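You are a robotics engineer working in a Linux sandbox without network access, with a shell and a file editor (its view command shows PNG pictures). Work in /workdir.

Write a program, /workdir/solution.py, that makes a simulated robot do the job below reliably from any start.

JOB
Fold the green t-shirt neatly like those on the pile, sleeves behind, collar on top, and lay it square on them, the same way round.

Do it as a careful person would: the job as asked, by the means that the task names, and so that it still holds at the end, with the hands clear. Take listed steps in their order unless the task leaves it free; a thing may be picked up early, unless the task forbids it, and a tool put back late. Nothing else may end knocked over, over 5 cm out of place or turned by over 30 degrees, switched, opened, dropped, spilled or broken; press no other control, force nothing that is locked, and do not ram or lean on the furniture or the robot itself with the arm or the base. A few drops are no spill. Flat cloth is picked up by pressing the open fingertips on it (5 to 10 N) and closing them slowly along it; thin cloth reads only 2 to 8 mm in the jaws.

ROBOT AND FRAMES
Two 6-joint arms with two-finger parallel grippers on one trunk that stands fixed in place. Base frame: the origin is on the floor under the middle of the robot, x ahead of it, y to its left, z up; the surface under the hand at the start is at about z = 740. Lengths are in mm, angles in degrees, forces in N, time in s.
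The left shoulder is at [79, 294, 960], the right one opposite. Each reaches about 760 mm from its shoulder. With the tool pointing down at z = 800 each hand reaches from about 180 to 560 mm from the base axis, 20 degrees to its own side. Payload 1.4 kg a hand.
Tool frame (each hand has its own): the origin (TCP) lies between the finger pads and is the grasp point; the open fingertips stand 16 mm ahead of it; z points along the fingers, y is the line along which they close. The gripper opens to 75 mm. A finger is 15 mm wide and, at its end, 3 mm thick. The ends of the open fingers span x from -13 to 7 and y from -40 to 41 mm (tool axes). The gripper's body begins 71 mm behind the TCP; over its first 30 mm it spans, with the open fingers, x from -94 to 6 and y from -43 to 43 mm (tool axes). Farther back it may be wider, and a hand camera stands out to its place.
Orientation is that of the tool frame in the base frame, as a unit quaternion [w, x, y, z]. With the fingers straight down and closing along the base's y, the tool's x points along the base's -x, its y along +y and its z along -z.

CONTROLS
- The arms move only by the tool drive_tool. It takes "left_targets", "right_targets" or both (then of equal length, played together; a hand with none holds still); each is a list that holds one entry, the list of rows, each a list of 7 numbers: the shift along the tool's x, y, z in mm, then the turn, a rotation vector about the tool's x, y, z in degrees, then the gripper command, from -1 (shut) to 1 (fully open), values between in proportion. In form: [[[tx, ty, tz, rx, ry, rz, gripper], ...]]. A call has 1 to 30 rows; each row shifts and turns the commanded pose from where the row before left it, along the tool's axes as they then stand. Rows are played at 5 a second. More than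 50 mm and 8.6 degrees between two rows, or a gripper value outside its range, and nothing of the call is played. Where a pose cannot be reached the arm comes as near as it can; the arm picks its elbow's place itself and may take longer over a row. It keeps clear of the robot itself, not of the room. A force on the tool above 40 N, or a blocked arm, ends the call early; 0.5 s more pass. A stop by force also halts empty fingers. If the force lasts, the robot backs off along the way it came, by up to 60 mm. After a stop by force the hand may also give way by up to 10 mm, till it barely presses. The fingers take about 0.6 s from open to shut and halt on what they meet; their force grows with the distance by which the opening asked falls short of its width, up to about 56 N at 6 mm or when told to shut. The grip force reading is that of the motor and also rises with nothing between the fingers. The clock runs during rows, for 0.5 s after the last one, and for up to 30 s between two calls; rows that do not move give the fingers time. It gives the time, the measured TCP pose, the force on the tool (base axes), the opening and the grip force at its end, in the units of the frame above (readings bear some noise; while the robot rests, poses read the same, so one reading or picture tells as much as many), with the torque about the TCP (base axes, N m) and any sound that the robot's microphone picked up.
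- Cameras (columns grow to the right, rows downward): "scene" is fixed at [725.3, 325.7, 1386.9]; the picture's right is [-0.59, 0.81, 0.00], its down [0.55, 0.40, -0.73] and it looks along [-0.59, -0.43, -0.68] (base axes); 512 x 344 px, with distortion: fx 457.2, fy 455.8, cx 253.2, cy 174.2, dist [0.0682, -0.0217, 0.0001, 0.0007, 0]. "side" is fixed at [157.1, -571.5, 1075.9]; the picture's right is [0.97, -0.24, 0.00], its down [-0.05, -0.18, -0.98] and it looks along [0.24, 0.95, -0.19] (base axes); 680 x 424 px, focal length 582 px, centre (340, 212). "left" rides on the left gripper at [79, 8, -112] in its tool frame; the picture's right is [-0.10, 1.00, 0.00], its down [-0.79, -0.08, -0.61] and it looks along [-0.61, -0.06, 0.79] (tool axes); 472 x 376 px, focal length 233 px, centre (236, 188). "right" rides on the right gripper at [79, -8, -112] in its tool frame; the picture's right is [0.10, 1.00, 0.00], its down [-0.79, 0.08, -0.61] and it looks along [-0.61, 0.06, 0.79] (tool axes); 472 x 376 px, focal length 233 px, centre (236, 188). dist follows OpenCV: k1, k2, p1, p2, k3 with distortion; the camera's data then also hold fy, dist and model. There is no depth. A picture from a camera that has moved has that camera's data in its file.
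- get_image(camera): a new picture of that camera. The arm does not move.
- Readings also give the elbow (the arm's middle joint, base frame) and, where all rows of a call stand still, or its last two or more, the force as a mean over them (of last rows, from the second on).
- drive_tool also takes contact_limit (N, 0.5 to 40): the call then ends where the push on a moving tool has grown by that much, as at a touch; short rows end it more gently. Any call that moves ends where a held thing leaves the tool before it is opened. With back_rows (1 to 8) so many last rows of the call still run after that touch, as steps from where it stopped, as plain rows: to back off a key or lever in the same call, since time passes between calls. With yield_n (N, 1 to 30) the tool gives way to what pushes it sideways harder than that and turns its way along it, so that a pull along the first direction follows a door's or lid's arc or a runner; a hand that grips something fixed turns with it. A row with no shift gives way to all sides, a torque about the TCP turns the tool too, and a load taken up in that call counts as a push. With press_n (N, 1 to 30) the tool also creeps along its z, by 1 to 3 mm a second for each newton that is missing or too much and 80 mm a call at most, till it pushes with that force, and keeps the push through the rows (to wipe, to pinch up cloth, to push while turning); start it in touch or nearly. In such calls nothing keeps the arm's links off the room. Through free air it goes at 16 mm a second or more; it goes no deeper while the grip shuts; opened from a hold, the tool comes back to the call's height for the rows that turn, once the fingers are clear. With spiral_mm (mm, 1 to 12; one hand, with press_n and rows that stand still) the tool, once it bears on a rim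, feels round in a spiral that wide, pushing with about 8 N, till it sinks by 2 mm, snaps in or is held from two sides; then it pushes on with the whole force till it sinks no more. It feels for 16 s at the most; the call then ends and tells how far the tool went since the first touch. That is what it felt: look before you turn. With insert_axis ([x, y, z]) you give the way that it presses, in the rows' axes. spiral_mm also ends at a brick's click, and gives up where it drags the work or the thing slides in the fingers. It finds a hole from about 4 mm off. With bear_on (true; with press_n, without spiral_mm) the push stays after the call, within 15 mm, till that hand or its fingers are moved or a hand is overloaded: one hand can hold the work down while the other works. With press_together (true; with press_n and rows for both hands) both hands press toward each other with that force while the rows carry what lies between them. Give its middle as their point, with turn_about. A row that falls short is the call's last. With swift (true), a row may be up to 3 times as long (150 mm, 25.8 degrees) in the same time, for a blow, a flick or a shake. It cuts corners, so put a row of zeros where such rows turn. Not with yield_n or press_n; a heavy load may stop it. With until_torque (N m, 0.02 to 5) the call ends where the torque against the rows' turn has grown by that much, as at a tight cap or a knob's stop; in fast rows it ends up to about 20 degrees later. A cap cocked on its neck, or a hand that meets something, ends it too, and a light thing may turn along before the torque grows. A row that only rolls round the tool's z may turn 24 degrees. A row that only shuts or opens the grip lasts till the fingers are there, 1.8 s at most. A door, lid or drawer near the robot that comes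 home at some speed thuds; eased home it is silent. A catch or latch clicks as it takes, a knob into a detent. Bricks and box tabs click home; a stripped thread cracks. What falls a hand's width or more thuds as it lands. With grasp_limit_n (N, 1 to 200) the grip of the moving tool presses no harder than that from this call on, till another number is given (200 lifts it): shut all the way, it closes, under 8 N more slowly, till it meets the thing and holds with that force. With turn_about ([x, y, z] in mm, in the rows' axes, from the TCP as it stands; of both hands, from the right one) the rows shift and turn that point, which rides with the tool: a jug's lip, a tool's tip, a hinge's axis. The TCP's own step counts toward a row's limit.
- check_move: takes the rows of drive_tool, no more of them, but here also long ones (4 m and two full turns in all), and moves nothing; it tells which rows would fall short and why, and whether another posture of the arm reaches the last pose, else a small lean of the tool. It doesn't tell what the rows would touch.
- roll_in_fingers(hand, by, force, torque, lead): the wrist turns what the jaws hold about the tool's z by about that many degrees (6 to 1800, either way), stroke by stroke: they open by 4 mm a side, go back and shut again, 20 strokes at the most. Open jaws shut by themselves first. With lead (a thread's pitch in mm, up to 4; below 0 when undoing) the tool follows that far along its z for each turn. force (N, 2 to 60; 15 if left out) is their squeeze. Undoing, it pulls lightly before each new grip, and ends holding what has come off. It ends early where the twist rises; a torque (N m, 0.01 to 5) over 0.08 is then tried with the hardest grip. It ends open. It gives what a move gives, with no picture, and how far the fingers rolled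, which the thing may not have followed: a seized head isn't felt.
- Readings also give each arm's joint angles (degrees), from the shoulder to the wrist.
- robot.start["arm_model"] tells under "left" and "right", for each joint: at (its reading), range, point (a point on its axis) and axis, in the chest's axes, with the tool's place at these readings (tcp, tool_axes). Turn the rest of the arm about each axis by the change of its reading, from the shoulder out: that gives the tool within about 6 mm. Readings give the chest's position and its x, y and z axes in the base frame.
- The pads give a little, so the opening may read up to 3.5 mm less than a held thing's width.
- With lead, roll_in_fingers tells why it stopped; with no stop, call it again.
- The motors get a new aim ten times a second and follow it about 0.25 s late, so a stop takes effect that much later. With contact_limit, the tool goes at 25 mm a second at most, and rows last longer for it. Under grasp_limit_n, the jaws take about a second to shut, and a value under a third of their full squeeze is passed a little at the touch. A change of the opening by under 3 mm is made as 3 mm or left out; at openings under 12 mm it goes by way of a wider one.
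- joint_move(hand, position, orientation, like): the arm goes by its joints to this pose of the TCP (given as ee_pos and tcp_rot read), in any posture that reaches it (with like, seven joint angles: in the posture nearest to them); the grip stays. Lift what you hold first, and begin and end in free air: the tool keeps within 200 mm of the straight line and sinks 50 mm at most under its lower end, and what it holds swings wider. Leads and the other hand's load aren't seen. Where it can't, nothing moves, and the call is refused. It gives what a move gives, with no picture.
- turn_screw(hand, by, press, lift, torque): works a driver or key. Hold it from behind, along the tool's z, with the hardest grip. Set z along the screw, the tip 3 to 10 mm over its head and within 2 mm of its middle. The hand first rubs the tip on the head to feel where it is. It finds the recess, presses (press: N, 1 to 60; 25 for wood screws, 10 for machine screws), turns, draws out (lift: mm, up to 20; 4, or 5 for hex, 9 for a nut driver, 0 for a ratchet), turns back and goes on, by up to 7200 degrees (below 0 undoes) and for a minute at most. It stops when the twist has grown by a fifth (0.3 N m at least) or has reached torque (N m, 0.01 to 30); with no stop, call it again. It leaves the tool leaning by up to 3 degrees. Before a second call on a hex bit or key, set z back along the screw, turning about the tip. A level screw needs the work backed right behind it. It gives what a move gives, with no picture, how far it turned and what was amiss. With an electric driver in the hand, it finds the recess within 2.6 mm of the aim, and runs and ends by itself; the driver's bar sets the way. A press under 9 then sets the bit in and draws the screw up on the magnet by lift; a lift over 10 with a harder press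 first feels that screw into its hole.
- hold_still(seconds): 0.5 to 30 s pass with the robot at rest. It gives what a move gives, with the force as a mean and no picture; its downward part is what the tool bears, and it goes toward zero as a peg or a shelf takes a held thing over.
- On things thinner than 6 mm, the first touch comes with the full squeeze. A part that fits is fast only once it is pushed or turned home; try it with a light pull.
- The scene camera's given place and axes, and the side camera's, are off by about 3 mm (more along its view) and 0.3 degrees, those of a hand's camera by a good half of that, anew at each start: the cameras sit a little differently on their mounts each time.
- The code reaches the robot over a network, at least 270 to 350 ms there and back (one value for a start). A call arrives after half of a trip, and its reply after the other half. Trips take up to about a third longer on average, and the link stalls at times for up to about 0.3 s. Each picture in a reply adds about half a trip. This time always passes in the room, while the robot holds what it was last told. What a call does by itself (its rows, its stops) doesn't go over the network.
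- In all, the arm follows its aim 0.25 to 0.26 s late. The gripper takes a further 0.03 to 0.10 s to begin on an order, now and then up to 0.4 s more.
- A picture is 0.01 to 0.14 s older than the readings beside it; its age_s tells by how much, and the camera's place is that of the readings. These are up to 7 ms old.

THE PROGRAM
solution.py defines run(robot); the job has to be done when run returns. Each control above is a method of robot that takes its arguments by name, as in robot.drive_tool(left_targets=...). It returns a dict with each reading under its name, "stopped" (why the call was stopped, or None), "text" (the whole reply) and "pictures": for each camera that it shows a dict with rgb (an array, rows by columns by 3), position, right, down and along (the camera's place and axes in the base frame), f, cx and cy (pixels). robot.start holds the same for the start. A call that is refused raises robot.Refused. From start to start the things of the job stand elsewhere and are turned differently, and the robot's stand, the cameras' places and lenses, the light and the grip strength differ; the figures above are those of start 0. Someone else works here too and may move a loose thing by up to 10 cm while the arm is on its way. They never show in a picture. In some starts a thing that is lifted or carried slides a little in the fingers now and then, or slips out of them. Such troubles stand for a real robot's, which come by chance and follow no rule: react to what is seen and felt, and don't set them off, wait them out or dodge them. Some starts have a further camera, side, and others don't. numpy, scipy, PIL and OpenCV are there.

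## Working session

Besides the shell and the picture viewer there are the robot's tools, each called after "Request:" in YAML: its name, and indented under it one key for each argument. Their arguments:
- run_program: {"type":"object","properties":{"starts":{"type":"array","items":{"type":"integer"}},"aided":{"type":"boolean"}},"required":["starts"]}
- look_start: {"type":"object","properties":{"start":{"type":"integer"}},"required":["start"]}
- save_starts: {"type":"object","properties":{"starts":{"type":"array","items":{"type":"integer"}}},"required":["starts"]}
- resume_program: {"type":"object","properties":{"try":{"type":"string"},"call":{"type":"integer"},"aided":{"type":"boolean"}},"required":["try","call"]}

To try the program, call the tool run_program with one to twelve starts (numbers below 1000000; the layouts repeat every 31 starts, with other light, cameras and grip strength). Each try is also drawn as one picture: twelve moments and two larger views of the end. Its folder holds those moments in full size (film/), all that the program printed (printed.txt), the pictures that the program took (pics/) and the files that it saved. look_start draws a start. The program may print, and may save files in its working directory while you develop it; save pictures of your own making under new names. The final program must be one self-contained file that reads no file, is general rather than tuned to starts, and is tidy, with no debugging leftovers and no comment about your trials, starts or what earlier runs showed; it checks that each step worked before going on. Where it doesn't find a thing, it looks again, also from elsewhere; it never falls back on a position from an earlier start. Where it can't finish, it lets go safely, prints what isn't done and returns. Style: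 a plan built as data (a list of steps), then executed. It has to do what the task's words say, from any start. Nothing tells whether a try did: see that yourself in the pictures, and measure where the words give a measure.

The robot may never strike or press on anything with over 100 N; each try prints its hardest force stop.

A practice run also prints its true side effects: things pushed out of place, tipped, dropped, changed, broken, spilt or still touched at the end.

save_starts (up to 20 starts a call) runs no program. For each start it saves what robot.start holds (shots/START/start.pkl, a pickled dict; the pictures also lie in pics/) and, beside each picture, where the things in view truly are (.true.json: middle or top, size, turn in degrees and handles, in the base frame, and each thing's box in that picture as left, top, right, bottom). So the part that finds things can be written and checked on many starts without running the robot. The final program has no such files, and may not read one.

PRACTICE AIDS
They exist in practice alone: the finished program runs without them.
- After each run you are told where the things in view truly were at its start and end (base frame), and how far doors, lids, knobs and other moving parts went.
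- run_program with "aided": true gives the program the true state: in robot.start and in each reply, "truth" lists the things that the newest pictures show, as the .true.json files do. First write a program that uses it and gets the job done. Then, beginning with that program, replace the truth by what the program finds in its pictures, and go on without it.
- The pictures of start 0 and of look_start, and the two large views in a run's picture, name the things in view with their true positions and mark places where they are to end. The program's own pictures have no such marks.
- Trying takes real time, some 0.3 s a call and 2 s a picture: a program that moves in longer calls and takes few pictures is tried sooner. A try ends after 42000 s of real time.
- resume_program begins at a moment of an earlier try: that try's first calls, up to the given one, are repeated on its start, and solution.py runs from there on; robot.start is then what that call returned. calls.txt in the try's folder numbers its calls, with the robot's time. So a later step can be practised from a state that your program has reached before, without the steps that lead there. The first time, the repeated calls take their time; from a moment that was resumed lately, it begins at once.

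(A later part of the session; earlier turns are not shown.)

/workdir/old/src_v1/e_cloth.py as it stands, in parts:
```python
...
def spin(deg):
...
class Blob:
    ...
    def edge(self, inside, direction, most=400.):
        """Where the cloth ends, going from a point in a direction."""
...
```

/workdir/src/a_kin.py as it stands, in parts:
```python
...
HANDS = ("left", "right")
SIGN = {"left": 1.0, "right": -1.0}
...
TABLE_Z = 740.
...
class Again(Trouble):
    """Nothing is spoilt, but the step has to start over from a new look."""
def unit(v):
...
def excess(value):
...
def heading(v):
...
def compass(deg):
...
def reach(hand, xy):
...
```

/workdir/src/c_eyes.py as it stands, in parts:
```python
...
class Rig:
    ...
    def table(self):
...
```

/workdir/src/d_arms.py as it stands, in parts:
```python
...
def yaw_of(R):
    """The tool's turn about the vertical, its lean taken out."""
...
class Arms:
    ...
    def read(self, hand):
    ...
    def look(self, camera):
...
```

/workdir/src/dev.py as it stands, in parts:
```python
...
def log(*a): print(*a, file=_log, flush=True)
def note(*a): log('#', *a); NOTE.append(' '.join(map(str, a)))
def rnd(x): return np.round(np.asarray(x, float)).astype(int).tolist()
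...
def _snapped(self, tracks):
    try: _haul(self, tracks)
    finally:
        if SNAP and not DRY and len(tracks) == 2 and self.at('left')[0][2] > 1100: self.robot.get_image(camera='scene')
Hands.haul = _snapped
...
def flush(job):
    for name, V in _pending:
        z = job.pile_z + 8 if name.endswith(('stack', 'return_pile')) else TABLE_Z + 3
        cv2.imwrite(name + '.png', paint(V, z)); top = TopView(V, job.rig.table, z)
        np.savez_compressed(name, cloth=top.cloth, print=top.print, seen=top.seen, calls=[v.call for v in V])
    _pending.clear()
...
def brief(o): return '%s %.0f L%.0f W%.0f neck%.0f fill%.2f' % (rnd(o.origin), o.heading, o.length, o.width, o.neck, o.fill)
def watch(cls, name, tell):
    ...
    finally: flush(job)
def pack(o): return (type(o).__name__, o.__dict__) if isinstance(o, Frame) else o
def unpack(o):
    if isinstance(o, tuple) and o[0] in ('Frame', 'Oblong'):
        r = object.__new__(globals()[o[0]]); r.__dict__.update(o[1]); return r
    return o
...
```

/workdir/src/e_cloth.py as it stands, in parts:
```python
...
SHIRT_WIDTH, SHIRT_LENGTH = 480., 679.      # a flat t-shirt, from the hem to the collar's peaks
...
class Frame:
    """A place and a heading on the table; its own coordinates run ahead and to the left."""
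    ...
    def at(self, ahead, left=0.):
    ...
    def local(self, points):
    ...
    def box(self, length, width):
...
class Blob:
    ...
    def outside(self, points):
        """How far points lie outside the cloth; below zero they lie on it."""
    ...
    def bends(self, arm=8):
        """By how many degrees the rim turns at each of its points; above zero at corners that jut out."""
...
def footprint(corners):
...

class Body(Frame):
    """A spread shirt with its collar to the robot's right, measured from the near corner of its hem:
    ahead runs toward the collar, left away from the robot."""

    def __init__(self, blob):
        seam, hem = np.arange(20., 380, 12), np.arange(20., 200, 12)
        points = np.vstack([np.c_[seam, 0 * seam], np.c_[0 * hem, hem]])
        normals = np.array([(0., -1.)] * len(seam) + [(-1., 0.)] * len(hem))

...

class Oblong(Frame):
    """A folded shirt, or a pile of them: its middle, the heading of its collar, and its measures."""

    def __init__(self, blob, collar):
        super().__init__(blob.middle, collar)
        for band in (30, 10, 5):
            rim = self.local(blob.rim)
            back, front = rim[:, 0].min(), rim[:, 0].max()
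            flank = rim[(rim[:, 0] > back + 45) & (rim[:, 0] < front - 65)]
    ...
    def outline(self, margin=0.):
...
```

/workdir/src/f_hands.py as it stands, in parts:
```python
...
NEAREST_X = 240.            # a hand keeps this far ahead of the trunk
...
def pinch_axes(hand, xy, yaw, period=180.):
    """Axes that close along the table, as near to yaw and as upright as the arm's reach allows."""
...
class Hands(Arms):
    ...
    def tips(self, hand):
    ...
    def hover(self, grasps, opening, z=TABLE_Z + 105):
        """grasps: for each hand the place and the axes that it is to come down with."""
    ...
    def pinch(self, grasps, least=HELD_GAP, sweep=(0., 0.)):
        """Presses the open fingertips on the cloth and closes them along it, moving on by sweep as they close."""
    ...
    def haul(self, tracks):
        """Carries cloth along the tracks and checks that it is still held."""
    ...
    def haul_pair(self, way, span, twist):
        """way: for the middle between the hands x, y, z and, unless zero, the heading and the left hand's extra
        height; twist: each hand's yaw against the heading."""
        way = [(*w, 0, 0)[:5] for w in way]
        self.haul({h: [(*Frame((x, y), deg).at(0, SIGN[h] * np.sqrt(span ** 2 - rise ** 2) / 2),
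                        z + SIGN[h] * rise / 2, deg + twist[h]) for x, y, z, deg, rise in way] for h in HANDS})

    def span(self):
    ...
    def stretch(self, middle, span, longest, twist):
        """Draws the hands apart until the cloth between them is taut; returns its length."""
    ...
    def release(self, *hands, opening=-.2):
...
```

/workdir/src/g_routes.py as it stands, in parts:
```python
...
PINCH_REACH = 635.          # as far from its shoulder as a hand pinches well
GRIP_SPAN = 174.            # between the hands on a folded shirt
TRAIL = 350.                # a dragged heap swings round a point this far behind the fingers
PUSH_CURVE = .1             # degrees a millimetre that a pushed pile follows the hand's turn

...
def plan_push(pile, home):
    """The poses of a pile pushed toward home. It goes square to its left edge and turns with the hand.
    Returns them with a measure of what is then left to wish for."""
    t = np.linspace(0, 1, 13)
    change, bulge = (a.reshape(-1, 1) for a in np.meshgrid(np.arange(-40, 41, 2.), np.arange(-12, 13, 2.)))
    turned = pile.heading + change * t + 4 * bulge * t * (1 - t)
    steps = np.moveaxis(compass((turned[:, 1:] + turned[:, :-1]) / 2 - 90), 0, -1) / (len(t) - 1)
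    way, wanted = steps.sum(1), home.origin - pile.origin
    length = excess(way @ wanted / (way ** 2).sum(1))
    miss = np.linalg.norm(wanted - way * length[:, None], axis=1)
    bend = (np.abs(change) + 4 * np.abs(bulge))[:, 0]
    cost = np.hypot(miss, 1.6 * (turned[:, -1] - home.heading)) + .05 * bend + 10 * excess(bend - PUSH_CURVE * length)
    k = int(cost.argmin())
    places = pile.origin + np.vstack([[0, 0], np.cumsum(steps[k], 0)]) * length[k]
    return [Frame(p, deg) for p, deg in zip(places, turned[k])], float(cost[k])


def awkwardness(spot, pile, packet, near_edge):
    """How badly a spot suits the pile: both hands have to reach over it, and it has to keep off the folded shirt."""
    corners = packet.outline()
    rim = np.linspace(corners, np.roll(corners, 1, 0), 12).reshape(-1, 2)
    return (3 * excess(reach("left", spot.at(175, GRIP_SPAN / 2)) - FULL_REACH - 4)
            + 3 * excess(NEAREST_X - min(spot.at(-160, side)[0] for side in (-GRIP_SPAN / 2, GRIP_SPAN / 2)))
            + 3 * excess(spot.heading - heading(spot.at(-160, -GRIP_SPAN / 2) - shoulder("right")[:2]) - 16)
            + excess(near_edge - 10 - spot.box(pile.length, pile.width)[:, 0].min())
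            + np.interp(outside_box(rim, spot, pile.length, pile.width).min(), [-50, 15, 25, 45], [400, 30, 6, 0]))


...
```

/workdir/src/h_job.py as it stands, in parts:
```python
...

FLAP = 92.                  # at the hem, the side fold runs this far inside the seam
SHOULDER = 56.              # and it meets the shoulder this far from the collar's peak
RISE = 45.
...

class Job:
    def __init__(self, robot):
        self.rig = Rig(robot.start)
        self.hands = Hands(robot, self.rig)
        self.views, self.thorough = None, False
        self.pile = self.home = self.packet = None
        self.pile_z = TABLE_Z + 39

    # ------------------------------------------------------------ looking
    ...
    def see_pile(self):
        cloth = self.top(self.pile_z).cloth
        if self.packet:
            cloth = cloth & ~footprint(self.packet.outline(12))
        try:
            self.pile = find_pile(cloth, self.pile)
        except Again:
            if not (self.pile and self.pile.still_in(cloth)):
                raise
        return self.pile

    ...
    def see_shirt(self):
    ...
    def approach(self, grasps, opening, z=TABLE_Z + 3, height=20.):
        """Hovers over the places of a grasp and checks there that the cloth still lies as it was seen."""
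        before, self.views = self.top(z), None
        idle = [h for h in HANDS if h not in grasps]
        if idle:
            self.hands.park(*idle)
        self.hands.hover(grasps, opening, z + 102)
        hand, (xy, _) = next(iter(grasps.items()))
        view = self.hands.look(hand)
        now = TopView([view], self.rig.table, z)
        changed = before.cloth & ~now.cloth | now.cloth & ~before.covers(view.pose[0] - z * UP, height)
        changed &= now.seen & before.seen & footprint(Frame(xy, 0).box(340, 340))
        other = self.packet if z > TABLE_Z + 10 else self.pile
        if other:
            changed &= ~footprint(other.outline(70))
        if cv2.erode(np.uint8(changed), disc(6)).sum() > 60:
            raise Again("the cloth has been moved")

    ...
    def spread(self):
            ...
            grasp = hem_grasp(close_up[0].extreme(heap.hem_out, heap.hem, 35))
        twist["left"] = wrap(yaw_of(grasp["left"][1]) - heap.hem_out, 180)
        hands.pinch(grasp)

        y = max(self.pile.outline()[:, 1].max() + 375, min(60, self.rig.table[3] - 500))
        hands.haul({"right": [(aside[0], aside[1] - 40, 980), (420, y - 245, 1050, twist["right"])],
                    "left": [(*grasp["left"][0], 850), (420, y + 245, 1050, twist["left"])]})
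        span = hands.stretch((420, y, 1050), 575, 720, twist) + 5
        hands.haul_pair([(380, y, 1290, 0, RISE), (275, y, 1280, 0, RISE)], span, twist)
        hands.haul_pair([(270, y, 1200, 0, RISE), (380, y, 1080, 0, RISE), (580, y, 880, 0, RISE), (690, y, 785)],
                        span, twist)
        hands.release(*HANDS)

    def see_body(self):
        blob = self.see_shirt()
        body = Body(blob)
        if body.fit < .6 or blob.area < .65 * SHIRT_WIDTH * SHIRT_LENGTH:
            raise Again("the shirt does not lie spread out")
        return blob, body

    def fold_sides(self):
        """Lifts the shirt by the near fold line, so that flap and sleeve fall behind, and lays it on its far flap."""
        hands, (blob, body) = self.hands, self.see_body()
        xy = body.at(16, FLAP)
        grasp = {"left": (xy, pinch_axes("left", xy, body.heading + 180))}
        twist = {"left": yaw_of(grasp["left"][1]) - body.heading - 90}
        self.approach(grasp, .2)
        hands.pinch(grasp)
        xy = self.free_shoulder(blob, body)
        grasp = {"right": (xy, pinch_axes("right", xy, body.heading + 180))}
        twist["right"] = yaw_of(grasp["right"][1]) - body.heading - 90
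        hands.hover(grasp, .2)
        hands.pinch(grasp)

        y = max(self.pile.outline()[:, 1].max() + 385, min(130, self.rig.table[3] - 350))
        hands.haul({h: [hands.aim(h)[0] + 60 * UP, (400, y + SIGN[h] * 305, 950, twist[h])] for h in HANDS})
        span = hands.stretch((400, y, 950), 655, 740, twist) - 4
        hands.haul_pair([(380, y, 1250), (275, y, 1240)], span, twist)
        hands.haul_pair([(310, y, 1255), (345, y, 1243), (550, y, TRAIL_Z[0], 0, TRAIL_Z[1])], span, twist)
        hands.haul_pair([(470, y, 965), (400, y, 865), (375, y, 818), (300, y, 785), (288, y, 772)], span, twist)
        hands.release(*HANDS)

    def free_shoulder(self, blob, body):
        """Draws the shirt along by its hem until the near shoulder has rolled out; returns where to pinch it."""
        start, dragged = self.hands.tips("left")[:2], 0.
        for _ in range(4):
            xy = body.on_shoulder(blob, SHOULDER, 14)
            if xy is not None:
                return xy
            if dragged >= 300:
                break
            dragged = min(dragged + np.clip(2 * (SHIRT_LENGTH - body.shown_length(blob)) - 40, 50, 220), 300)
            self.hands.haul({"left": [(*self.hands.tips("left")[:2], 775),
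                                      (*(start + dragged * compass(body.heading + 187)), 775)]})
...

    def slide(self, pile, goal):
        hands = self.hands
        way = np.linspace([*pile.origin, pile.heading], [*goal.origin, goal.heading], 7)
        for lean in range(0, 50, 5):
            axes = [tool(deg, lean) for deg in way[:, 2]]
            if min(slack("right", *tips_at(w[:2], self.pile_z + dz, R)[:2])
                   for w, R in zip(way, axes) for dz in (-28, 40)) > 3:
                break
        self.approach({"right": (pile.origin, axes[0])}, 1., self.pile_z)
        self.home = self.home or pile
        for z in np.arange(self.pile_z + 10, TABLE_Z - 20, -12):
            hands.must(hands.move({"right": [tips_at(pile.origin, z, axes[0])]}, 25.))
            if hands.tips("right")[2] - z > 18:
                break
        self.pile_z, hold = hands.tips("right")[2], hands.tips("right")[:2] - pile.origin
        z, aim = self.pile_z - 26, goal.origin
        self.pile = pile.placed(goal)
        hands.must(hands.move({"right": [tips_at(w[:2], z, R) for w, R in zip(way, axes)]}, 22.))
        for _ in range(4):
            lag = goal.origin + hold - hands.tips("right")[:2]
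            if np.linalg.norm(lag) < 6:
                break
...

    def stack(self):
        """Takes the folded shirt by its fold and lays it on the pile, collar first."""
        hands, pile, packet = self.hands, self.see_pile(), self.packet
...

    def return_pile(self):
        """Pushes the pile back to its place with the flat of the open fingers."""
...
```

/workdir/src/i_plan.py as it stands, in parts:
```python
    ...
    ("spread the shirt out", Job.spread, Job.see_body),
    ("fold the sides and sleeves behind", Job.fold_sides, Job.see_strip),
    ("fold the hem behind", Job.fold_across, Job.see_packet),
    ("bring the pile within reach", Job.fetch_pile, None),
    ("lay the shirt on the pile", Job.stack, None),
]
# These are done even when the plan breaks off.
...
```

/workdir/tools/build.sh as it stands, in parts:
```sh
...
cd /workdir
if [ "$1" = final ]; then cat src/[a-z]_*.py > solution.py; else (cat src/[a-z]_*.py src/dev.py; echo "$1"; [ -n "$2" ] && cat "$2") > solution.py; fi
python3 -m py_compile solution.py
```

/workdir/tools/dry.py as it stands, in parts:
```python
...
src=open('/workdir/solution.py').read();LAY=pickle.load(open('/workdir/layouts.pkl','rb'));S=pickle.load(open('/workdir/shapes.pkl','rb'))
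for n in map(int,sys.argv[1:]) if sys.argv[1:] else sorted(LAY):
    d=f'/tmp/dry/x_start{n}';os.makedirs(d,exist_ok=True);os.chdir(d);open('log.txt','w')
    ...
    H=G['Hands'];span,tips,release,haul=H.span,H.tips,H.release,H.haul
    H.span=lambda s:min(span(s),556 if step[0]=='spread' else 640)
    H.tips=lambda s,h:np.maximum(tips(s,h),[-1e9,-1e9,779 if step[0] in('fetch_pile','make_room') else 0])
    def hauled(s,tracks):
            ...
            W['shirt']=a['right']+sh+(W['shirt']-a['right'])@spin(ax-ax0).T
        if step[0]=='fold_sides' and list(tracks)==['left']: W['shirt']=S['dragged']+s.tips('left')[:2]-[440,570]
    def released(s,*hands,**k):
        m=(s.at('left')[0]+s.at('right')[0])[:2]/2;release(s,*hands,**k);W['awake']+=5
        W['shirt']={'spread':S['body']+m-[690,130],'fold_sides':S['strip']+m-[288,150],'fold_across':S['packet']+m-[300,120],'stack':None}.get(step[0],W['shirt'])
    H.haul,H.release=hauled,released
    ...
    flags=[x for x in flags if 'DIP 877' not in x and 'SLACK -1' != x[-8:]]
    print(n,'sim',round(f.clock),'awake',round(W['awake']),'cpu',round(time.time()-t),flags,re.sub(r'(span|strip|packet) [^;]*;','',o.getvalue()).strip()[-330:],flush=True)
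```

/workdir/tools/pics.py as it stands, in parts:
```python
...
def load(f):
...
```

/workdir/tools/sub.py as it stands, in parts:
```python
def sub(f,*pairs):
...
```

View /workdir/v/b.png

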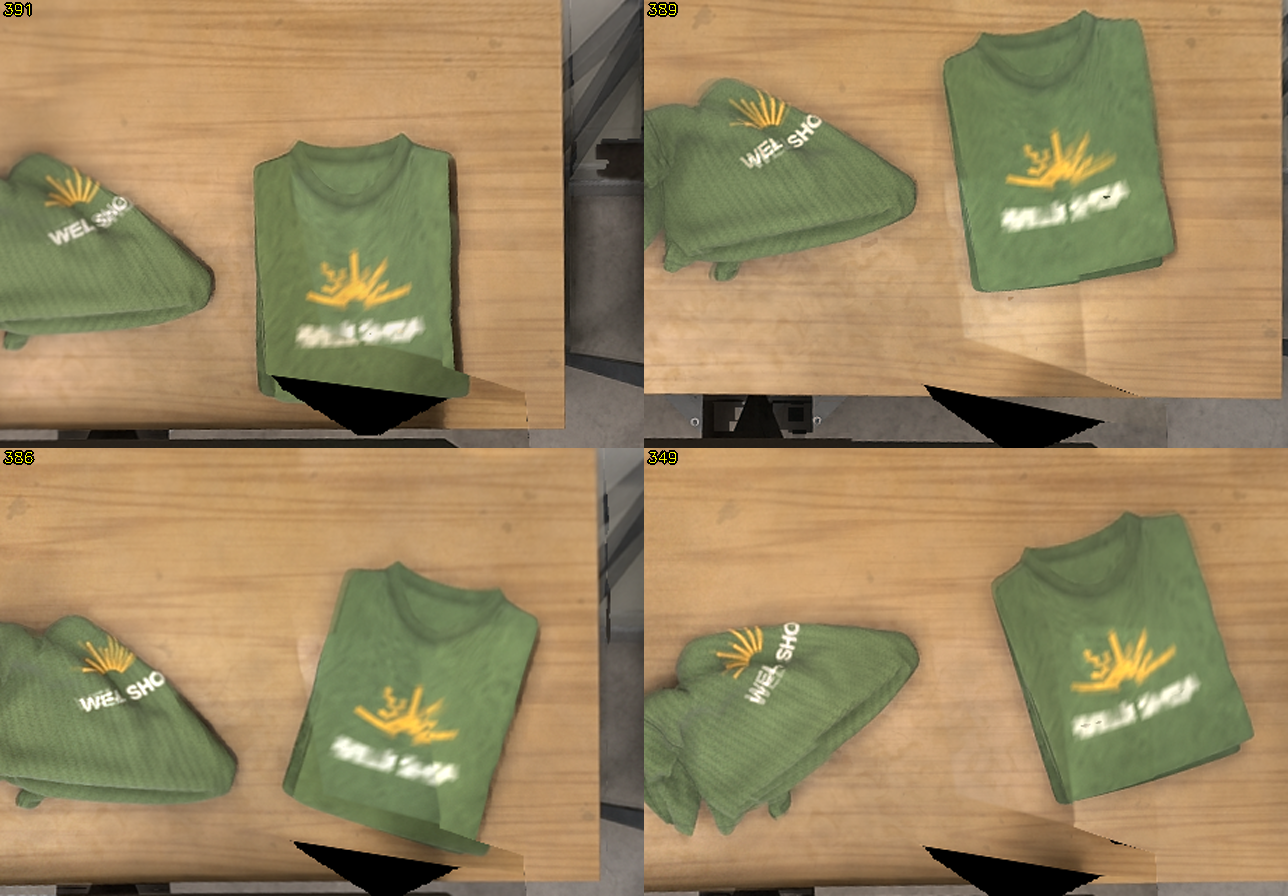

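```bash
cd /workdir && for s in 386 387 388 389 349; do echo $s; ls runs/030_start$s/pics/*scene.png | xargs -n1 basename | tr '\n' ' '; echo; done; sed -n '/== fold_across/,$p' runs/030_start387/log.txt | cut -c1-250 | head -24; sed -n '/== fold_across/,$p' runs/030_start386/log.txt | cut -c1-250 | head -24; cat tools/mont.py
```

```text
386
000_scene.png 052_scene.png 097_scene.png 133_scene.png 167_scene.png 
387
000_scene.png 051_scene.png 069_scene.png 107_scene.png 142_scene.png 
388
000_scene.png 051_scene.png 070_scene.png 115_scene.png 150_scene.png 
389
000_scene.png 051_scene.png 128_scene.png 163_scene.png 196_scene.png 
349
000_scene.png 051_scene.png 069_scene.png 116_scene.png 153_scene.png 
== fold_across
pile [454, -407] 11 L351 W276 neck3 fill0.97
strip [422, 128] -88 L681 W277 neck-31 fill1.00 [[109, -141], [154, -137], [123, -151]]
c108 147s r2 n2     
c109 149s r2 n6      | r [333, 148, 867] l18 e[0, -1, 7] F[-6, -11, -1] g75.1
c111 151s r8 n3      | r [336, 148, 776] l14 e[3, -1, 7] F[6, 8, 0] g75.1
c112 154s r78 n11      | r [337, 153, 766] l15 e[7, 2, 21] F[-5, -9, 5] g6.1
pinched [('right', [337, 149], 2, [4, 4], 6.1)]
c113 156s r48 n5      | r [341, 144, 772] l45 e[3, 5, 2] F[3, 5, -1] g4.8
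c114 158s r64 n6      | l [518, 156, 868] l4 e[-3, 1, 7] F[5, -2, 1] g75.1
c115 160s r39 n3      | l [525, 155, 776] l5 e[3, 0, 8] F[1, 0, 0] g75.1
c116 162s r95 n11      | l [523, 153, 757] l5 e[4, -2, 12] F[-7, 3, 4] g6.1
pinched [('left', [523, 154], 2, [2, -2], 6.1)]
c117 164s r48 n4      | l [525, 126, 868] l23 e[-3, 6, -11] F[-1, 0, -2] g6.1 | r [334, 99, 869] l39 e[0, 0, -11] F[-1, 0, -4] g4.8
c118 169s r136 n20      | l [607, 263, 1128] l46 e[-5, -7, -7] F[-12, -2, -9] g6.1 | r [603, 83, 1132] l74 e[-9, 7, -3] F[-9, -6, -4] g4.8
c120 174s r108 n14      | l [290, 267, 781] l9 e[9, -4, 3] F[4, -2, -2] g5.8 | r [292, 87, 789] l28 e[10, 11, 12] F[1, 4, 1] g4.8
c121 175s r52 n5      | l [280, 269, 842] l7 e[-2, -1, -5] F[0, 0, -4] g37.7 | r [283, 72, 840] l24 e[1, -4, -8] F[-1, -1, -3] g37.7
c122 178s r2 n11      | r [309, -588, 1055] l11 e[3, -2, -8] F[-3, 4, -6] g74.5
c124 181s r2 n5      | l [445, 97, 1104] l27 e[0, 2, -3] F[-7, 2, -5] g74.8 | r [361, -519, 1088] l25 e[-1, -2, -4] F[0, -1, -2] g74.5
c127 183s r1 n3     
c130 185s r1 n3     
c133 188s r1 n3     
pile [453, -407] 11 L352 W276 neck4 fill0.97
packet [447, 184] 3 L366 W300 neck-16 fill0.95 [[152, -122], [147, -153], [148, -145]]
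== fold_across
pile [396, -424] -19 L343 W276 neck6 fill0.97
strip [417, 128] -90 L682 W287 neck-14 fill0.98 [[144, -144], [147, -145], [129, -143]]
c128 182s r3 n2     
c129 184s r2 n6      | r [323, 144, 866] l11 e[0, -4, 5] F[-8, -11, -1] g74.9
c131 186s r1 n3      | r [327, 148, 780] l10 e[5, 0, 11] F[-1, -2, 3] g74.9
c132 189s r61 n11      | r [322, 150, 758] l10 e[4, 2, 13] F[-3, -5, 4] g7.0
pinched [('right', [325, 148], 0, [0, 2], 7.0)]
c133 192s r52 n6      | r [325, 140, 765] l44 e[0, 2, -5] F[2, 4, -1] g6.7
c134 194s r58 n6      | l [512, 147, 864] l8 e[1, -3, 3] F[-11, 3, -2] g74.6
c135 195s r40 n3      | l [515, 147, 777] l1 e[4, -3, 9] F[4, -2, 1] g74.6
c136 198s r99 n11      | l [509, 148, 760] l0 e[2, -5, 16] F[2, -1, 6] g6.0
pinched [('left', [511, 150], 0, [-2, -2], 6.0)]
c137 200s r51 n4      | l [512, 120, 870] l22 e[-3, 5, -10] F[10, -3, 0] g6.0 | r [324, 95, 869] l39 e[2, -3, -11] F[0, 2, -1] g6.7
c138 205s r127 n20      | l [607, 267, 1132] l47 e[-5, -3, -3] F[-8, -1, -7] g5.8 | r [606, 77, 1129] l77 e[-6, 0, -7] F[-3, -2, 0] g6.7
c140 210s r117 n14      | l [290, 268, 779] l9 e[8, -2, 2] F[4, -1, -1] g5.8 | r [289, 77, 784] l18 e[7, 1, 6] F[0, -1, 2] g6.5
c141 212s r57 n5      | l [279, 267, 840] l7 e[-3, -3, -8] F[0, 0, -3] g37.7 | r [283, 70, 842] l17 e[1, -6, -6] F[0, -1, -4] g37.4
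c142 215s r10 n11      | r [316, -595, 1053] l14 e[-1, 0, -7] F[-1, 1, -3] g74.9
c144 218s r1 n5      | l [435, 104, 1104] l26 e[1, 3, -1] F[-4, 1, -3] g74.6 | r [370, -528, 1082] l26 e[-2, -4, -5] F[5, -7, 4] g74.9
c147 220s r1 n3     
c150 223s r1 n3     
c153 225s r1 n3     
pile [396, -424] -18 L344 W275 neck5 fill0.97
packet [434, 179] 0 L366 W302 neck-13 fill0.95 [[140, -131], [149, -151], [157, -160]]
import sys,cv2,numpy as np
def mont(files,cols,out,scale=1.0,labels=None):
    ims=[cv2.imread(f) if isinstance(f,str) else f for f in files]
    ims=[cv2.resize(i,None,fx=scale,fy=scale,interpolation=cv2.INTER_AREA if scale<1 else cv2.INTER_CUBIC) for i in ims]
    h=max(i.shape[0] for i in ims);w=max(i.shape[1] for i in ims)
    rows=(len(ims)+cols-1)//cols
    M=np.zeros((rows*h,cols*w,3),np.uint8)
    for k,i in enumerate(ims):
        if i.ndim==2: i=cv2.cvtColor(i,cv2.COLOR_GRAY2BGR)
        i=i.copy()
        l=labels[k] if labels else (files[k].split('/')[-1][:-4] if isinstance(files[k],str) else str(k))
        cv2.putText(i,l,(3,14),0,0.5,(0,0,0),3);cv2.putText(i,l,(3,14),0,0.5,(0,255,255),1)
        M[k//cols*h:k//cols*h+i.shape[0],k%cols*w:k%cols*w+i.shape[1]]=i
    cv2.imwrite(out,M)
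if __name__=='__main__':
    mont(sys.argv[4:],int(sys.argv[2]),sys.argv[1],float(sys.argv[3]))
```

```bash
cd /workdir && python3 tools/mont.py v/a.png 3 1.0 runs/030_start386/pics/167_scene.png runs/030_start387/pics/142_scene.png runs/030_start388/pics/150_scene.png runs/030_start389/pics/196_scene.png runs/030_start349/pics/153_scene.png runs/030_start386/pics/133_scene.png; ls runs/030_start386/film
```

```text
00_0s.png
01_17s.png
02_32s.png
03_48s.png
04_66s.png
05_85s.png
06_104s.png
07_125s.png
08_148s.png
09_172s.png
10_205s.png
11_227s.png
```

View /workdir/v/a.png

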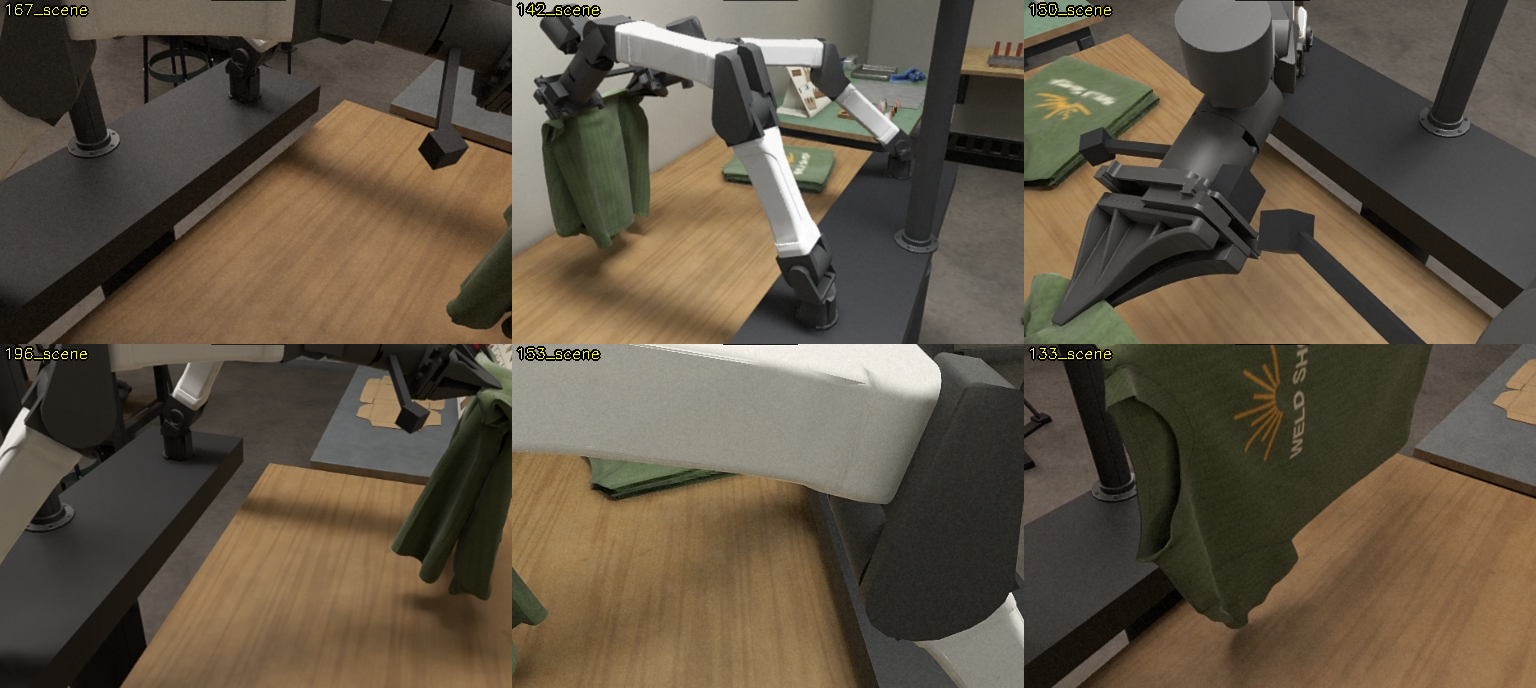

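```bash
cd /workdir && mkdir -p old/opt1 && cp src/*.py old/opt1/ && cp tools/dry.py old/opt1/dry.py
cat tools/sub.py; python3 - <<'E'
import pickle
S=pickle.load(open('/workdir/shapes.pkl','rb'));print({k:(v.shape,v.min(0),v.max(0)) for k,v in S.items()})
L=pickle.load(open('/workdir/layouts.pkl','rb'));print({k:(v['pile'].round()) for k,v in L.items()})
E
sed -n '/== spread/,/== fold_sides/p' runs/030_start386/log.txt | cut -c1-220
```

```text
def sub(f,*pairs):
    s=open(f).read()
    for a,b in pairs:
        assert a in s,(f,a);s=s.replace(a,b)
    open(f,'w').write(s)
{'body': ((1019, 2), array([ 244., -186.]), array([754., 420.])), 'dragged': ((1024, 2), array([250., -90.]), array([756., 600.])), 'strip': ((929, 2), array([ 276., -200.]), array([564., 486.])), 'packet': ((612, 2), array([276., -20.]), array([652., 288.])), 'pile': ((581, 2), array([-180.27721653, -140.69490977]), array([173.74612209, 142.88513844]))}
{0: array([ 493., -439.,    6.]), 1: array([ 410., -487.,    2.]), 2: array([ 441., -371.,   -8.]), 3: array([ 420., -440.,   13.]), 4: array([ 433., -474.,    9.]), 5: array([ 467., -442.,  -11.]), 6: array([ 438., -549.,   -8.]), 7: array([ 470., -484.,    7.]), 8: array([ 457., -507.,   15.]), 9: array([ 465., -433.,   14.]), 10: array([ 484., -494.,   -8.]), 11: array([ 461., -612.,    1.]), 12: array([ 485., -416.,  -18.]), 13: array([ 485., -453.,   14.]), 14: array([ 396., -424.,  -18.]), 15: array([ 454., -407.,   11.]), 16: array([ 439., -606.,   19.]), 17: array([ 532., -421.,    9.]), 19: array([ 373., -344., -179.]), 20: array([ 446., -497.,   -4.])}
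== spread
pile [397, -424] -18 L344 W275 neck6 fill0.97
heap [[237, -216], [507, 138], [259, 140]] 63 reach 626 area 94544
c67 77s r3 n2     
c68 79s r2 n7      | r [481, 120, 859] l34 e[-3, -2, 1] F[-8, -8, 0] g60.0
c70 81s r8 n3      | r [485, 124, 780] l35 e[1, 2, 11] F[1, 2, 3] g60.0
c71 85s r75 n11      | r [488, 124, 758] l36 e[4, 4, 13] F[1, 0, 3] g3.1
pinched [('right', [493, 124], 11, [4, 3], 3.1)]
c72 87s r64 n8      | r [467, -22, 946] l32 e[0, 2, -4] F[7, 6, 2] g3.1
c73 90s r52 n8      | l [275, 123, 863] l0 e[0, -2, 2] F[-1, 0, 3] g49.0
c75 92s r33 n3      | l [284, 116, 772] l0 e[0, -6, 4] F[-1, 1, 2] g49.0
c76 95s r54 n11      | l [283, 121, 760] l1 e[-1, -7, 9] F[-2, 0, 7] g6.7
pinched [('left', [284, 123], -47, [-2, -2], 6.7)]
c77 99s r59 n14      | r [422, -104, 1045] l24 e[2, 5, -5] F[4, 4, 1] g3.1 | l [418, 380, 1048] l15 e[-2, 0, -2] F[-8, -2, -6] g5.8
c78 100s r19 n1      | l [416, 410, 1050] l15 e[-4, -13, 0] F[-6, -6, -5] g4.6 | r [422, -136, 1050] l24 e[2, 16, 0] F[5, 6, 4] g3.1
# span 546
c79 104s r40 n12      | l [275, 399, 1297] l64 e[1, -11, -6] F[2, -4, 5] g4.6 | r [279, -128, 1257] l58 e[4, 11, -1] F[2, 1, 5] g3.1
c81 109s r57 n18      | l [688, 405, 784] l39 e[-3, -6, -1] F[-16, -4, 0] g4.6 | r [685, -126, 790] l47 e[-5, 14, 5] F[-3, 0, 1] g3.1
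c82 111s r21 n5      | l [688, 406, 839] l39 e[-2, -5, -16] F[6, 1, -2] g30.5 | r [686, -138, 838] l46 e[-4, 2, -17] F[-7, -2, -2] g30.0
c83 114s r7 n9      | r [320, -594, 1060] l15 e[3, 1, 0] F[4, -6, 4] g74.6
c85 117s r1 n7      | l [435, 108, 1105] l26 e[1, 6, 0] F[2, 0, 1] g74.6 | r [370, -528, 1084] l26 e[-2, -4, -4] F[1, -2, 1] g74.6
c88 119s r1 n3     
c91 122s r1 n3     
c94 125s r1 n3     
pile [396, -424] -19 L342 W275 neck6 fill0.98
body [333, 474] -96 fit 0.98 area 0.85
CHECKPOINT 4 call 96 wall 786
== fold_sides
```

```bash
cd /workdir && python3 - <<'E'
import sys,re;sys.path.insert(0,'tools')
from sub import sub
s=open('src/e_cloth.py').read()
a=s.index('class Body(Frame):');b=s.index('class Oblong(Frame):')
s=s[:a]+'''class Sheet(Frame):
    """A shirt that lies flat, whole or halved, measured from the lower corner on its right side:
    ahead runs along the seam toward the collar, left along the hem or the fold."""

    def __init__(self, blob, collar, seam, foot):
        seam, foot = np.arange(20., seam, 12), np.arange(20., foot, 12)
        points = np.vstack([np.c_[seam, 0 * seam], np.c_[0 * foot, foot]])
        normals = np.array([(0., -1.)] * len(seam) + [(-1., 0.)] * len(foot))

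        def misses(origins, deg):
            p, n = origins[..., None, :] + points @ spin(deg).T, normals @ spin(deg).T
            return np.maximum(np.abs(blob.outside(p + 7 * n) - 7), np.abs(blob.outside(p - 7 * n) + 7))

        grid = np.stack(np.meshgrid(np.arange(-3, 4.), np.arange(-3, 4.)), -1).reshape(-1, 2)
        origins, turns = blob.rim[::4], collar + np.arange(-32, 33, 4.)
        for step in (10, 6, 3, 1.5, .7):
            costs = np.array([(1 - 1 / (1 + (misses(origins, deg) / (6 + step)) ** 2)).mean(-1) for deg in turns])
            i, j = np.unravel_index(costs.argmin(), costs.shape)
            super().__init__(origins[j], turns[i])
            origins, turns = self.origin + .6 * step * grid, self.heading + step * np.arange(-3, 4) / 10
        self.fit = float(np.mean(misses(self.origin, self.heading) < 10))
        self.blob = blob

    def on_shoulder(self, distance, inset):
        """The point this far down the right shoulder from the collar's peak, a little inside its edge."""
        rim = self.blob.rim
        ahead, left = self.local(rim).T
        sharpness = self.blob.bends() * ((ahead > 300) & (left > 115) & (left < SHIRT_WIDTH / 2))
        peak = sharpness.argmax()
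        below = (np.abs(np.linalg.norm(rim - rim[peak], axis=1) - distance) < 4) & (left < left[peak] - distance / 2)
        if sharpness[peak] < 55 or not below.any():
            raise Again("the collar's peak does not show")
        self.peak = rim[peak]
        return rim[below].mean(0) - inset * compass(self.heading)


'''+s[b:]
open('src/e_cloth.py','w').write(s)

s=open('src/g_routes.py').read()
a=s.index('def awkwardness(')
s=s[:a]+'''def halved_at(spot, near_edge):
    """Where the right end of the cross fold is to lie, beside a pile at this spot."""
    beside = spot.at(0, 155)
    x = max(near_edge + 10, NEAREST_X - 12)
    return Frame(beside + compass(spot.heading) * (x - beside[0]) / compass(spot.heading)[0], spot.heading)


def awkwardness(spot, pile, near_edge):
    """How badly a spot suits the pile: both hands have to reach over it, and over the shirt beside it."""
    corner = spot.at(-165, -135)
    return (2 * excess(reach("left", corner) - PINCH_REACH + 10) + 3 * excess(NEAREST_X + 8 - corner[0])
            + 2 * excess(reach("right", halved_at(spot, near_edge).at(305, FLAP)) - PINCH_REACH + 20)
            + excess(near_edge - 10 - spot.box(pile.length, pile.width)[:, 0].min()))


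def plan_staging(home, near_edge):
    """A spot that suits the pile, from which it can be pushed back home."""
    spots = [Frame((x, y), deg) for x in range(400, 521, 10) for y in range(-250, -99, 10) for deg in range(-24, 9, 4)]
    costs = np.array([awkwardness(spot, home, near_edge) for spot in spots])
    best = min(np.argsort(costs)[:200], key=lambda k: costs[k] + plan_push(spots[k], home)[1] / 2)
    return spots[best]
'''
s=s.replace('''GRIP_SPAN = 174.            # between the hands on a folded shirt
''','''FLAP = 99.                  # the side folds run this far inside the seams
''').replace('PUSH_CURVE = .1 ','PUSH_CURVE = .26')
s=s.replace("np.arange(-40, 41, 2.), np.arange(-12, 13, 2.)","np.arange(-50, 51, 2.), np.arange(-12, 31, 2.)")
s=s.replace("    bend = (np.abs(change) + 4 * np.abs(bulge))[:, 0]\n","    bend = np.abs(np.diff(turned)).max(1) * (len(t) - 1)\n")
open('src/g_routes.py','w').write(s)

s=open('src/h_job.py').read()
a=s.index('FLAP = 92.');b=s.index('class Job:')
s=s[:a]+'''CROSS = 312.                # from the hem to the cross fold
WIDE_SPAN = 365.            # between the hands on the cross fold
SHOULDER = 72.              # the side fold meets the shoulder this far from the collar's peak
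TURN_Z = 302.               # from this height the hands fold the hanging shirt back over its far flap
PULL = 1.


'''+s[b:]
s=s.replace("self.pile = self.home = self.packet = None","self.pile = self.home = self.staging = self.half = None")
s=s.replace('''        if self.packet:
            cloth = cloth & ~footprint(self.packet.outline(12))
''','''        if self.half:
            cloth = cloth & ~footprint(self.half.blob.rim)
''')
s=s.replace('''        other = self.packet if z > TABLE_Z + 10 else self.pile
        if other:
            changed &= ~footprint(other.outline(70))
''','''        if z < TABLE_Z + 10:
            changed &= ~footprint(self.pile.outline(70))
        elif self.half:
            changed &= self.half.blob.field > 70
''')
s=s.replace('''        hands.haul_pair([(380, y, 1290, 0, RISE), (275, y, 1280, 0, RISE)], span, twist)
        hands.haul_pair([(270, y, 1200, 0, RISE), (380, y, 1080, 0, RISE), (580, y, 880, 0, RISE), (690, y, 785)],
                        span, twist)
''','''        hands.haul_pair([(380, y, 1290), (275, y, 1280)], span, twist)
        hands.haul_pair([(270, y, 1200), (380, y, 1080), (580, y, 880), (690, y, 785)], span, twist)
''')
a=s.index('    def see_body(self):');b=s.index('    def slide(self')
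s=s[:a]+'''    def see_body(self):
        body = Sheet(self.see_shirt(), -90, 380, 200)
        if body.fit < .6 or body.blob.area < .65 * SHIRT_WIDTH * SHIRT_LENGTH:
            raise Again("the shirt does not lie spread out")
        return body

    def fold_across(self):
        """Lifts the shirt by its middle, so that the hem falls behind, and lays it down with the collar away."""
        hands, body = self.hands, self.see_body()
        near, yaw = body.at(CROSS, 35), body.heading + 90
        grasp = {"right": (near, pinch_axes("right", near, yaw, 360))}
        self.approach(grasp, .6)
        hands.pinch(grasp, 2.4)
        # Drawing the shirt nearer stretches it and rolls its far side out.
        way = unit(near - body.blob.middle)
        shift = way * (NEAREST_X + 5 - near[0]) / way[0] * PULL
        hands.haul({"right": [(*near, 772), (*(near + shift), 772)]})
        line = Frame(near + shift, body.heading)
        far = line.at(0, WIDE_SPAN)
        grasp = {"left": (far, pinch_axes("left", far, yaw, 360))}
        hands.hover(grasp, .6)
        if SNAP: hands.look("left")
        hands.pinch(grasp, 2.4)

        twist, middle = {"left": 90., "right": 90.}, line.at(0, WIDE_SPAN / 2)
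        hands.haul_pair([(*middle, 800, body.heading), (445, middle[1], 900, body.heading)], WIDE_SPAN + 5, twist)
        span = hands.stretch((445, middle[1], 900, body.heading), WIDE_SPAN + 25, WIDE_SPAN + 120, twist)
        self.staging = plan_staging(self.home or self.pile, self.rig.table[0])
        fold = halved_at(self.staging, self.rig.table[0])

        def over_fold(ahead, z):
            return (*fold.at(ahead, 35 + span / 2), z, fold.heading)

        hands.haul_pair([(440, 130, 1030, -80), (470, 150, 1130, -50), (540, 190, 1170, -25), over_fold(375, 1165)],
                        span, twist)
        hands.haul_pair([over_fold(340, 1085), over_fold(55, 800), over_fold(18, 778)], span, twist)
        hands.release(*HANDS, opening=0.)

    def see_half(self):
        self.half = None
        half = Sheet(self.see_shirt(), self.staging.heading, 100, 300)
        if half.fit < .6:
            raise Again("the shirt does not lie folded in half")
        half.on_shoulder(SHOULDER, 28)
        self.half = half

    def fetch_pile(self):
        """Slides the pile, under the open fingertips, to where both hands reach over it."""
        for _ in range(3):
            pile = self.see_pile()
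            if np.linalg.norm(pile.origin - self.staging.origin) < 22 and abs(pile.heading - self.staging.heading) < 6:
                break
            self.slide(pile, self.staging)

'''+s[b:]
a=s.index('    def stack(self):');b=s.index('    def return_pile(self):')
s=s[:a]+'''    def fold_sides(self):
        """Lifts the halved shirt by its right fold line, so that flap and sleeve fall behind,
        lays its left flap on the pile and folds the rest over it."""
        hands, pile, half = self.hands, self.see_pile(), self.half
        half.blob = self.see_shirt()
        places = {"left": half.at(16, FLAP), "right": half.on_shoulder(SHOULDER, 28)}
        along = heading(places["right"] - places["left"])
        grasps = {h: (xy, pinch_axes(h, xy, along, 360)) for h, xy in places.items()}
        self.approach(dict(reversed(grasps.items())), .8)
        hands.pinch(grasps, 4.5)
        self.half = None

        twist = {h: yaw_of(R) - along - 90 for h, (_, R) in grasps.items()}
        middle, span = (places["left"] + places["right"]) / 2, np.linalg.norm(places["left"] - places["right"])
        hands.haul_pair([(*middle, 820, along + 90), (410, middle[1] + 20, 950, along + 90)], span + 5, twist)
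        span = hands.stretch((410, middle[1] + 20, 950, along + 90), span + 25, span + 110, twist) - 4
        back = 16 - half.local(half.peak)[0] / 2

        def over_pile(left, height, askew=0.):
            shoulder_at = pile.at(back + span, left)
            return (*(shoulder_at - span / 2 * compass(pile.heading - askew)), self.pile_z + height,
                    pile.heading - askew + 90)

        hands.haul_pair([(405, middle[1], 1200, along + 85), over_pile(100, 505, 12), over_pile(-55, 500, 24)], span, twist)
        hands.haul_pair([over_pile(20, 420, 14), over_pile(131, TURN_Z)], span, twist)
        hands.haul_pair([over_pile(*way) for way in ((51, 225), (-19, 125), (-44, 78), (-119, 45), (-131, 32))],
                        span, twist)
        hands.release(*HANDS)

    def see_stack(self):
        self.see_pile()

'''+s[b:]
open('src/h_job.py','w').write(s)

sub('src/f_hands.py',('''        """way: for the middle between the hands x, y, z and, unless zero, the heading and the left hand's extra
        height; twist: each hand's yaw against the heading."""
        way = [(*w, 0, 0)[:5] for w in way]
        self.haul({h: [(*Frame((x, y), deg).at(0, SIGN[h] * np.sqrt(span ** 2 - rise ** 2) / 2),
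                        z + SIGN[h] * rise / 2, deg + twist[h]) for x, y, z, deg, rise in way] for h in HANDS})
''','''        """way: for the middle between the hands x, y, z and, unless zero, the heading;
        twist: each hand's yaw against the heading."""
        way = [(*w, 0)[:4] for w in way]
        self.haul({h: [(*Frame((x, y), deg).at(0, SIGN[h] * span / 2), z, deg + twist[h]) for x, y, z, deg in way]
                   for h in HANDS})
'''))
sub('src/i_plan.py',('''    ("fold the sides and sleeves behind", Job.fold_sides, Job.see_strip),
    ("fold the hem behind", Job.fold_across, Job.see_packet),
    ("bring the pile within reach", Job.fetch_pile, None),
    ("lay the shirt on the pile", Job.stack, None),
''','''    ("fold the hem behind", Job.fold_across, Job.see_half),
    ("bring the pile within reach", Job.fetch_pile, None),
    ("fold the sides and sleeves behind, onto the pile", Job.fold_sides, Job.see_stack),
'''))
s=open('src/dev.py').read()
s=re.sub(r"watch\(Job, 'see_strip'.*\n","",s);s=re.sub(r"watch\(Job, 'see_packet'.*\n","",s)
s=re.sub(r"watch\(Body, '__init__'.*\n","watch(Sheet, '__init__', lambda b, r, blob, *a: log('sheet', rnd(b.origin), round(b.heading), 'fit %.2f area %.2f' % (b.fit, blob.area / 480 / 679)))\n",s)
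s=re.sub(r"watch\(Body, 'on_shoulder'.*\n","watch(Sheet, 'on_shoulder', lambda b, r, *a: note('A', rnd(b.local(r)), 'peak', rnd(b.local(b.peak))))\n",s)
s=s.replace("name.endswith(('stack', 'return_pile'))","name.endswith(('fold_sides', 'return_pile'))")
s=re.sub(r"            if step\[1\].__name__ == 'fold_sides'.*\n","            if step[1].__name__ == 'fold_sides': note('stack', brief(job.pile))\n",s)
s=re.sub(r"            if step\[1\].__name__ == 'fold_across'.*\n","            if step[1].__name__ == 'fold_across': note('staging', rnd(job.staging.origin), job.staging.heading)\n",s)
s=s.replace("def pack(o): return (type(o).__name__, o.__dict__) if isinstance(o, Frame) else o","def pack(o): return (type(o).__name__, {k: pack(v) for k, v in o.__dict__.items()}) if isinstance(o, (Frame, Blob)) else o")
s=s.replace("o[0] in ('Frame', 'Oblong')","o[0] in ('Frame', 'Oblong', 'Sheet', 'Blob')").replace("r.__dict__.update(o[1]); return r","r.__dict__.update({k: unpack(v) for k, v in o[1].items()}); return r")
s=s.replace("self.at('left')[0][2] > 1100","self.at('left')[0][2] > 1060")
open('src/dev.py','w').write(s)

s=open('tools/dry.py').read()
s=s.replace("H.span=lambda s:min(span(s),556 if step[0]=='spread' else 640)","H.span=lambda s:min(span(s),{'spread':556,'fold_across':380}.get(step[0],305))")
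s=s.replace("        if step[0]=='fold_sides' and list(tracks)==['left']: W['shirt']=S['dragged']+s.tips('left')[:2]-[440,570]\n","")
s=s.replace("m=(s.at('left')[0]+s.at('right')[0])[:2]/2;","m=(s.at('left')[0]+s.at('right')[0])[:2]/2;r=s.at('right')[0][:2];hd=G['heading'](m-r)-90;")
s=s.replace("W['shirt']={'spread':S['body']+m-[690,130],'fold_sides':S['strip']+m-[288,150],'fold_across':S['packet']+m-[300,120],'stack':None}","W['shirt']={'spread':S['body']+m-[690,130],'fold_across':r+(HALF-[18,35])@spin(hd).T,'fold_sides':None}")
s=s.replace("for n in map(int","HALF=np.array([(0,0),(130,0),(200,-50),(300,-40),(300,0),(350,150),(368,166),(338,200),(338,280),(368,314),(350,330),(300,460),(0,470)],float)\nLAY[19]['pile'][:]=[373,-344,1]\nfor n in map(int")
s=s.replace("(span|strip|packet) [^;]*;","(span|A|stack) [^;]*;")
open('tools/dry.py','w').write(s)
E
tools/build.sh 'LAST=7' && timeout 550 python3 tools/dry.py 0 11 14 17 19 12
```

```text
0 sim 176 awake 91 cpu 5 ['fold_across:c105 NEAR 115', 'fold_across:c106 NEAR 107', 'fold_across:c107 NEAR 125', 'fold_across:c108 NEAR 151', 'fold_sides:c150 NEAR 137', 'fold_sides:c152 NEAR 129', 'fold_sides:c153 NEAR 129', 'fold_sides:c154 NEAR 147'] staging [510, -180] -16.0;    home [18, 259] -22
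11 sim 179 awake 93 cpu 5 ['fold_across:c103 NEAR 143', 'fold_across:c105 NEAR 123', 'fold_across:c106 NEAR 122', 'fold_across:c107 NEAR 138'] staging [520, -210] -24.0;    home [58, 403] -25
14 sim 175 awake 91 cpu 5 ['fold_across:c105 NEAR 111', 'fold_across:c106 NEAR 106', 'fold_across:c107 NEAR 102', 'fold_across:c108 NEAR 108', 'fold_across:c109 NEAR 126', 'fold_across:c110 NEAR 144', 'fold_sides:c150 NEAR 145', 'fold_sides:c152 NEAR 134', 'fold_sides:c153 NEAR 134'] staging [480, -180] -20.0;    home [84, 244] -2
17 sim 197 awake 92 cpu 5 ['fold_across:c126 NEAR 142', 'fold_across:c128 NEAR 106', 'fold_across:c129 NEAR 101', 'fold_across:c130 NEAR 115', 'fold_across:c131 NEAR 150', 'fold_sides:c173 NEAR 137', 'fold_sides:c175 NEAR 129', 'fold_sides:c176 NEAR 129', 'fold_sides:c177 NEAR 147'] staging [510, -180] -16.0;    home [-23, 241] -25
19 sim 197 awake 92 cpu 5 ['fold_across:c126 NEAR 146', 'fold_across:c128 NEAR 114', 'fold_across:c129 NEAR 106', 'fold_across:c130 NEAR 116', 'fold_sides:c173 NEAR 101', 'fold_sides:c175 NEAR 92', 'fold_sides:c176 NEAR 92', 'fold_sides:c177 NEAR 107'] staging [430, -170] -8.0;    home [57, 175] -9
12 sim 155 awake 81 cpu 4 ['fold_across:c84 NEAR 111', 'fold_across:c85 NEAR 105', 'fold_across:c86 NEAR 100', 'fold_across:c87 NEAR 105', 'fold_across:c88 NEAR 123', 'fold_across:c89 NEAR 144', 'fold_sides:c129 NEAR 137', 'fold_sides:c131 NEAR 129', 'fold_sides:c132 NEAR 129', 'fold_sides:c133 NEAR 147'] staging [510, -180] -16.0;    home [26, 237] 2
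```

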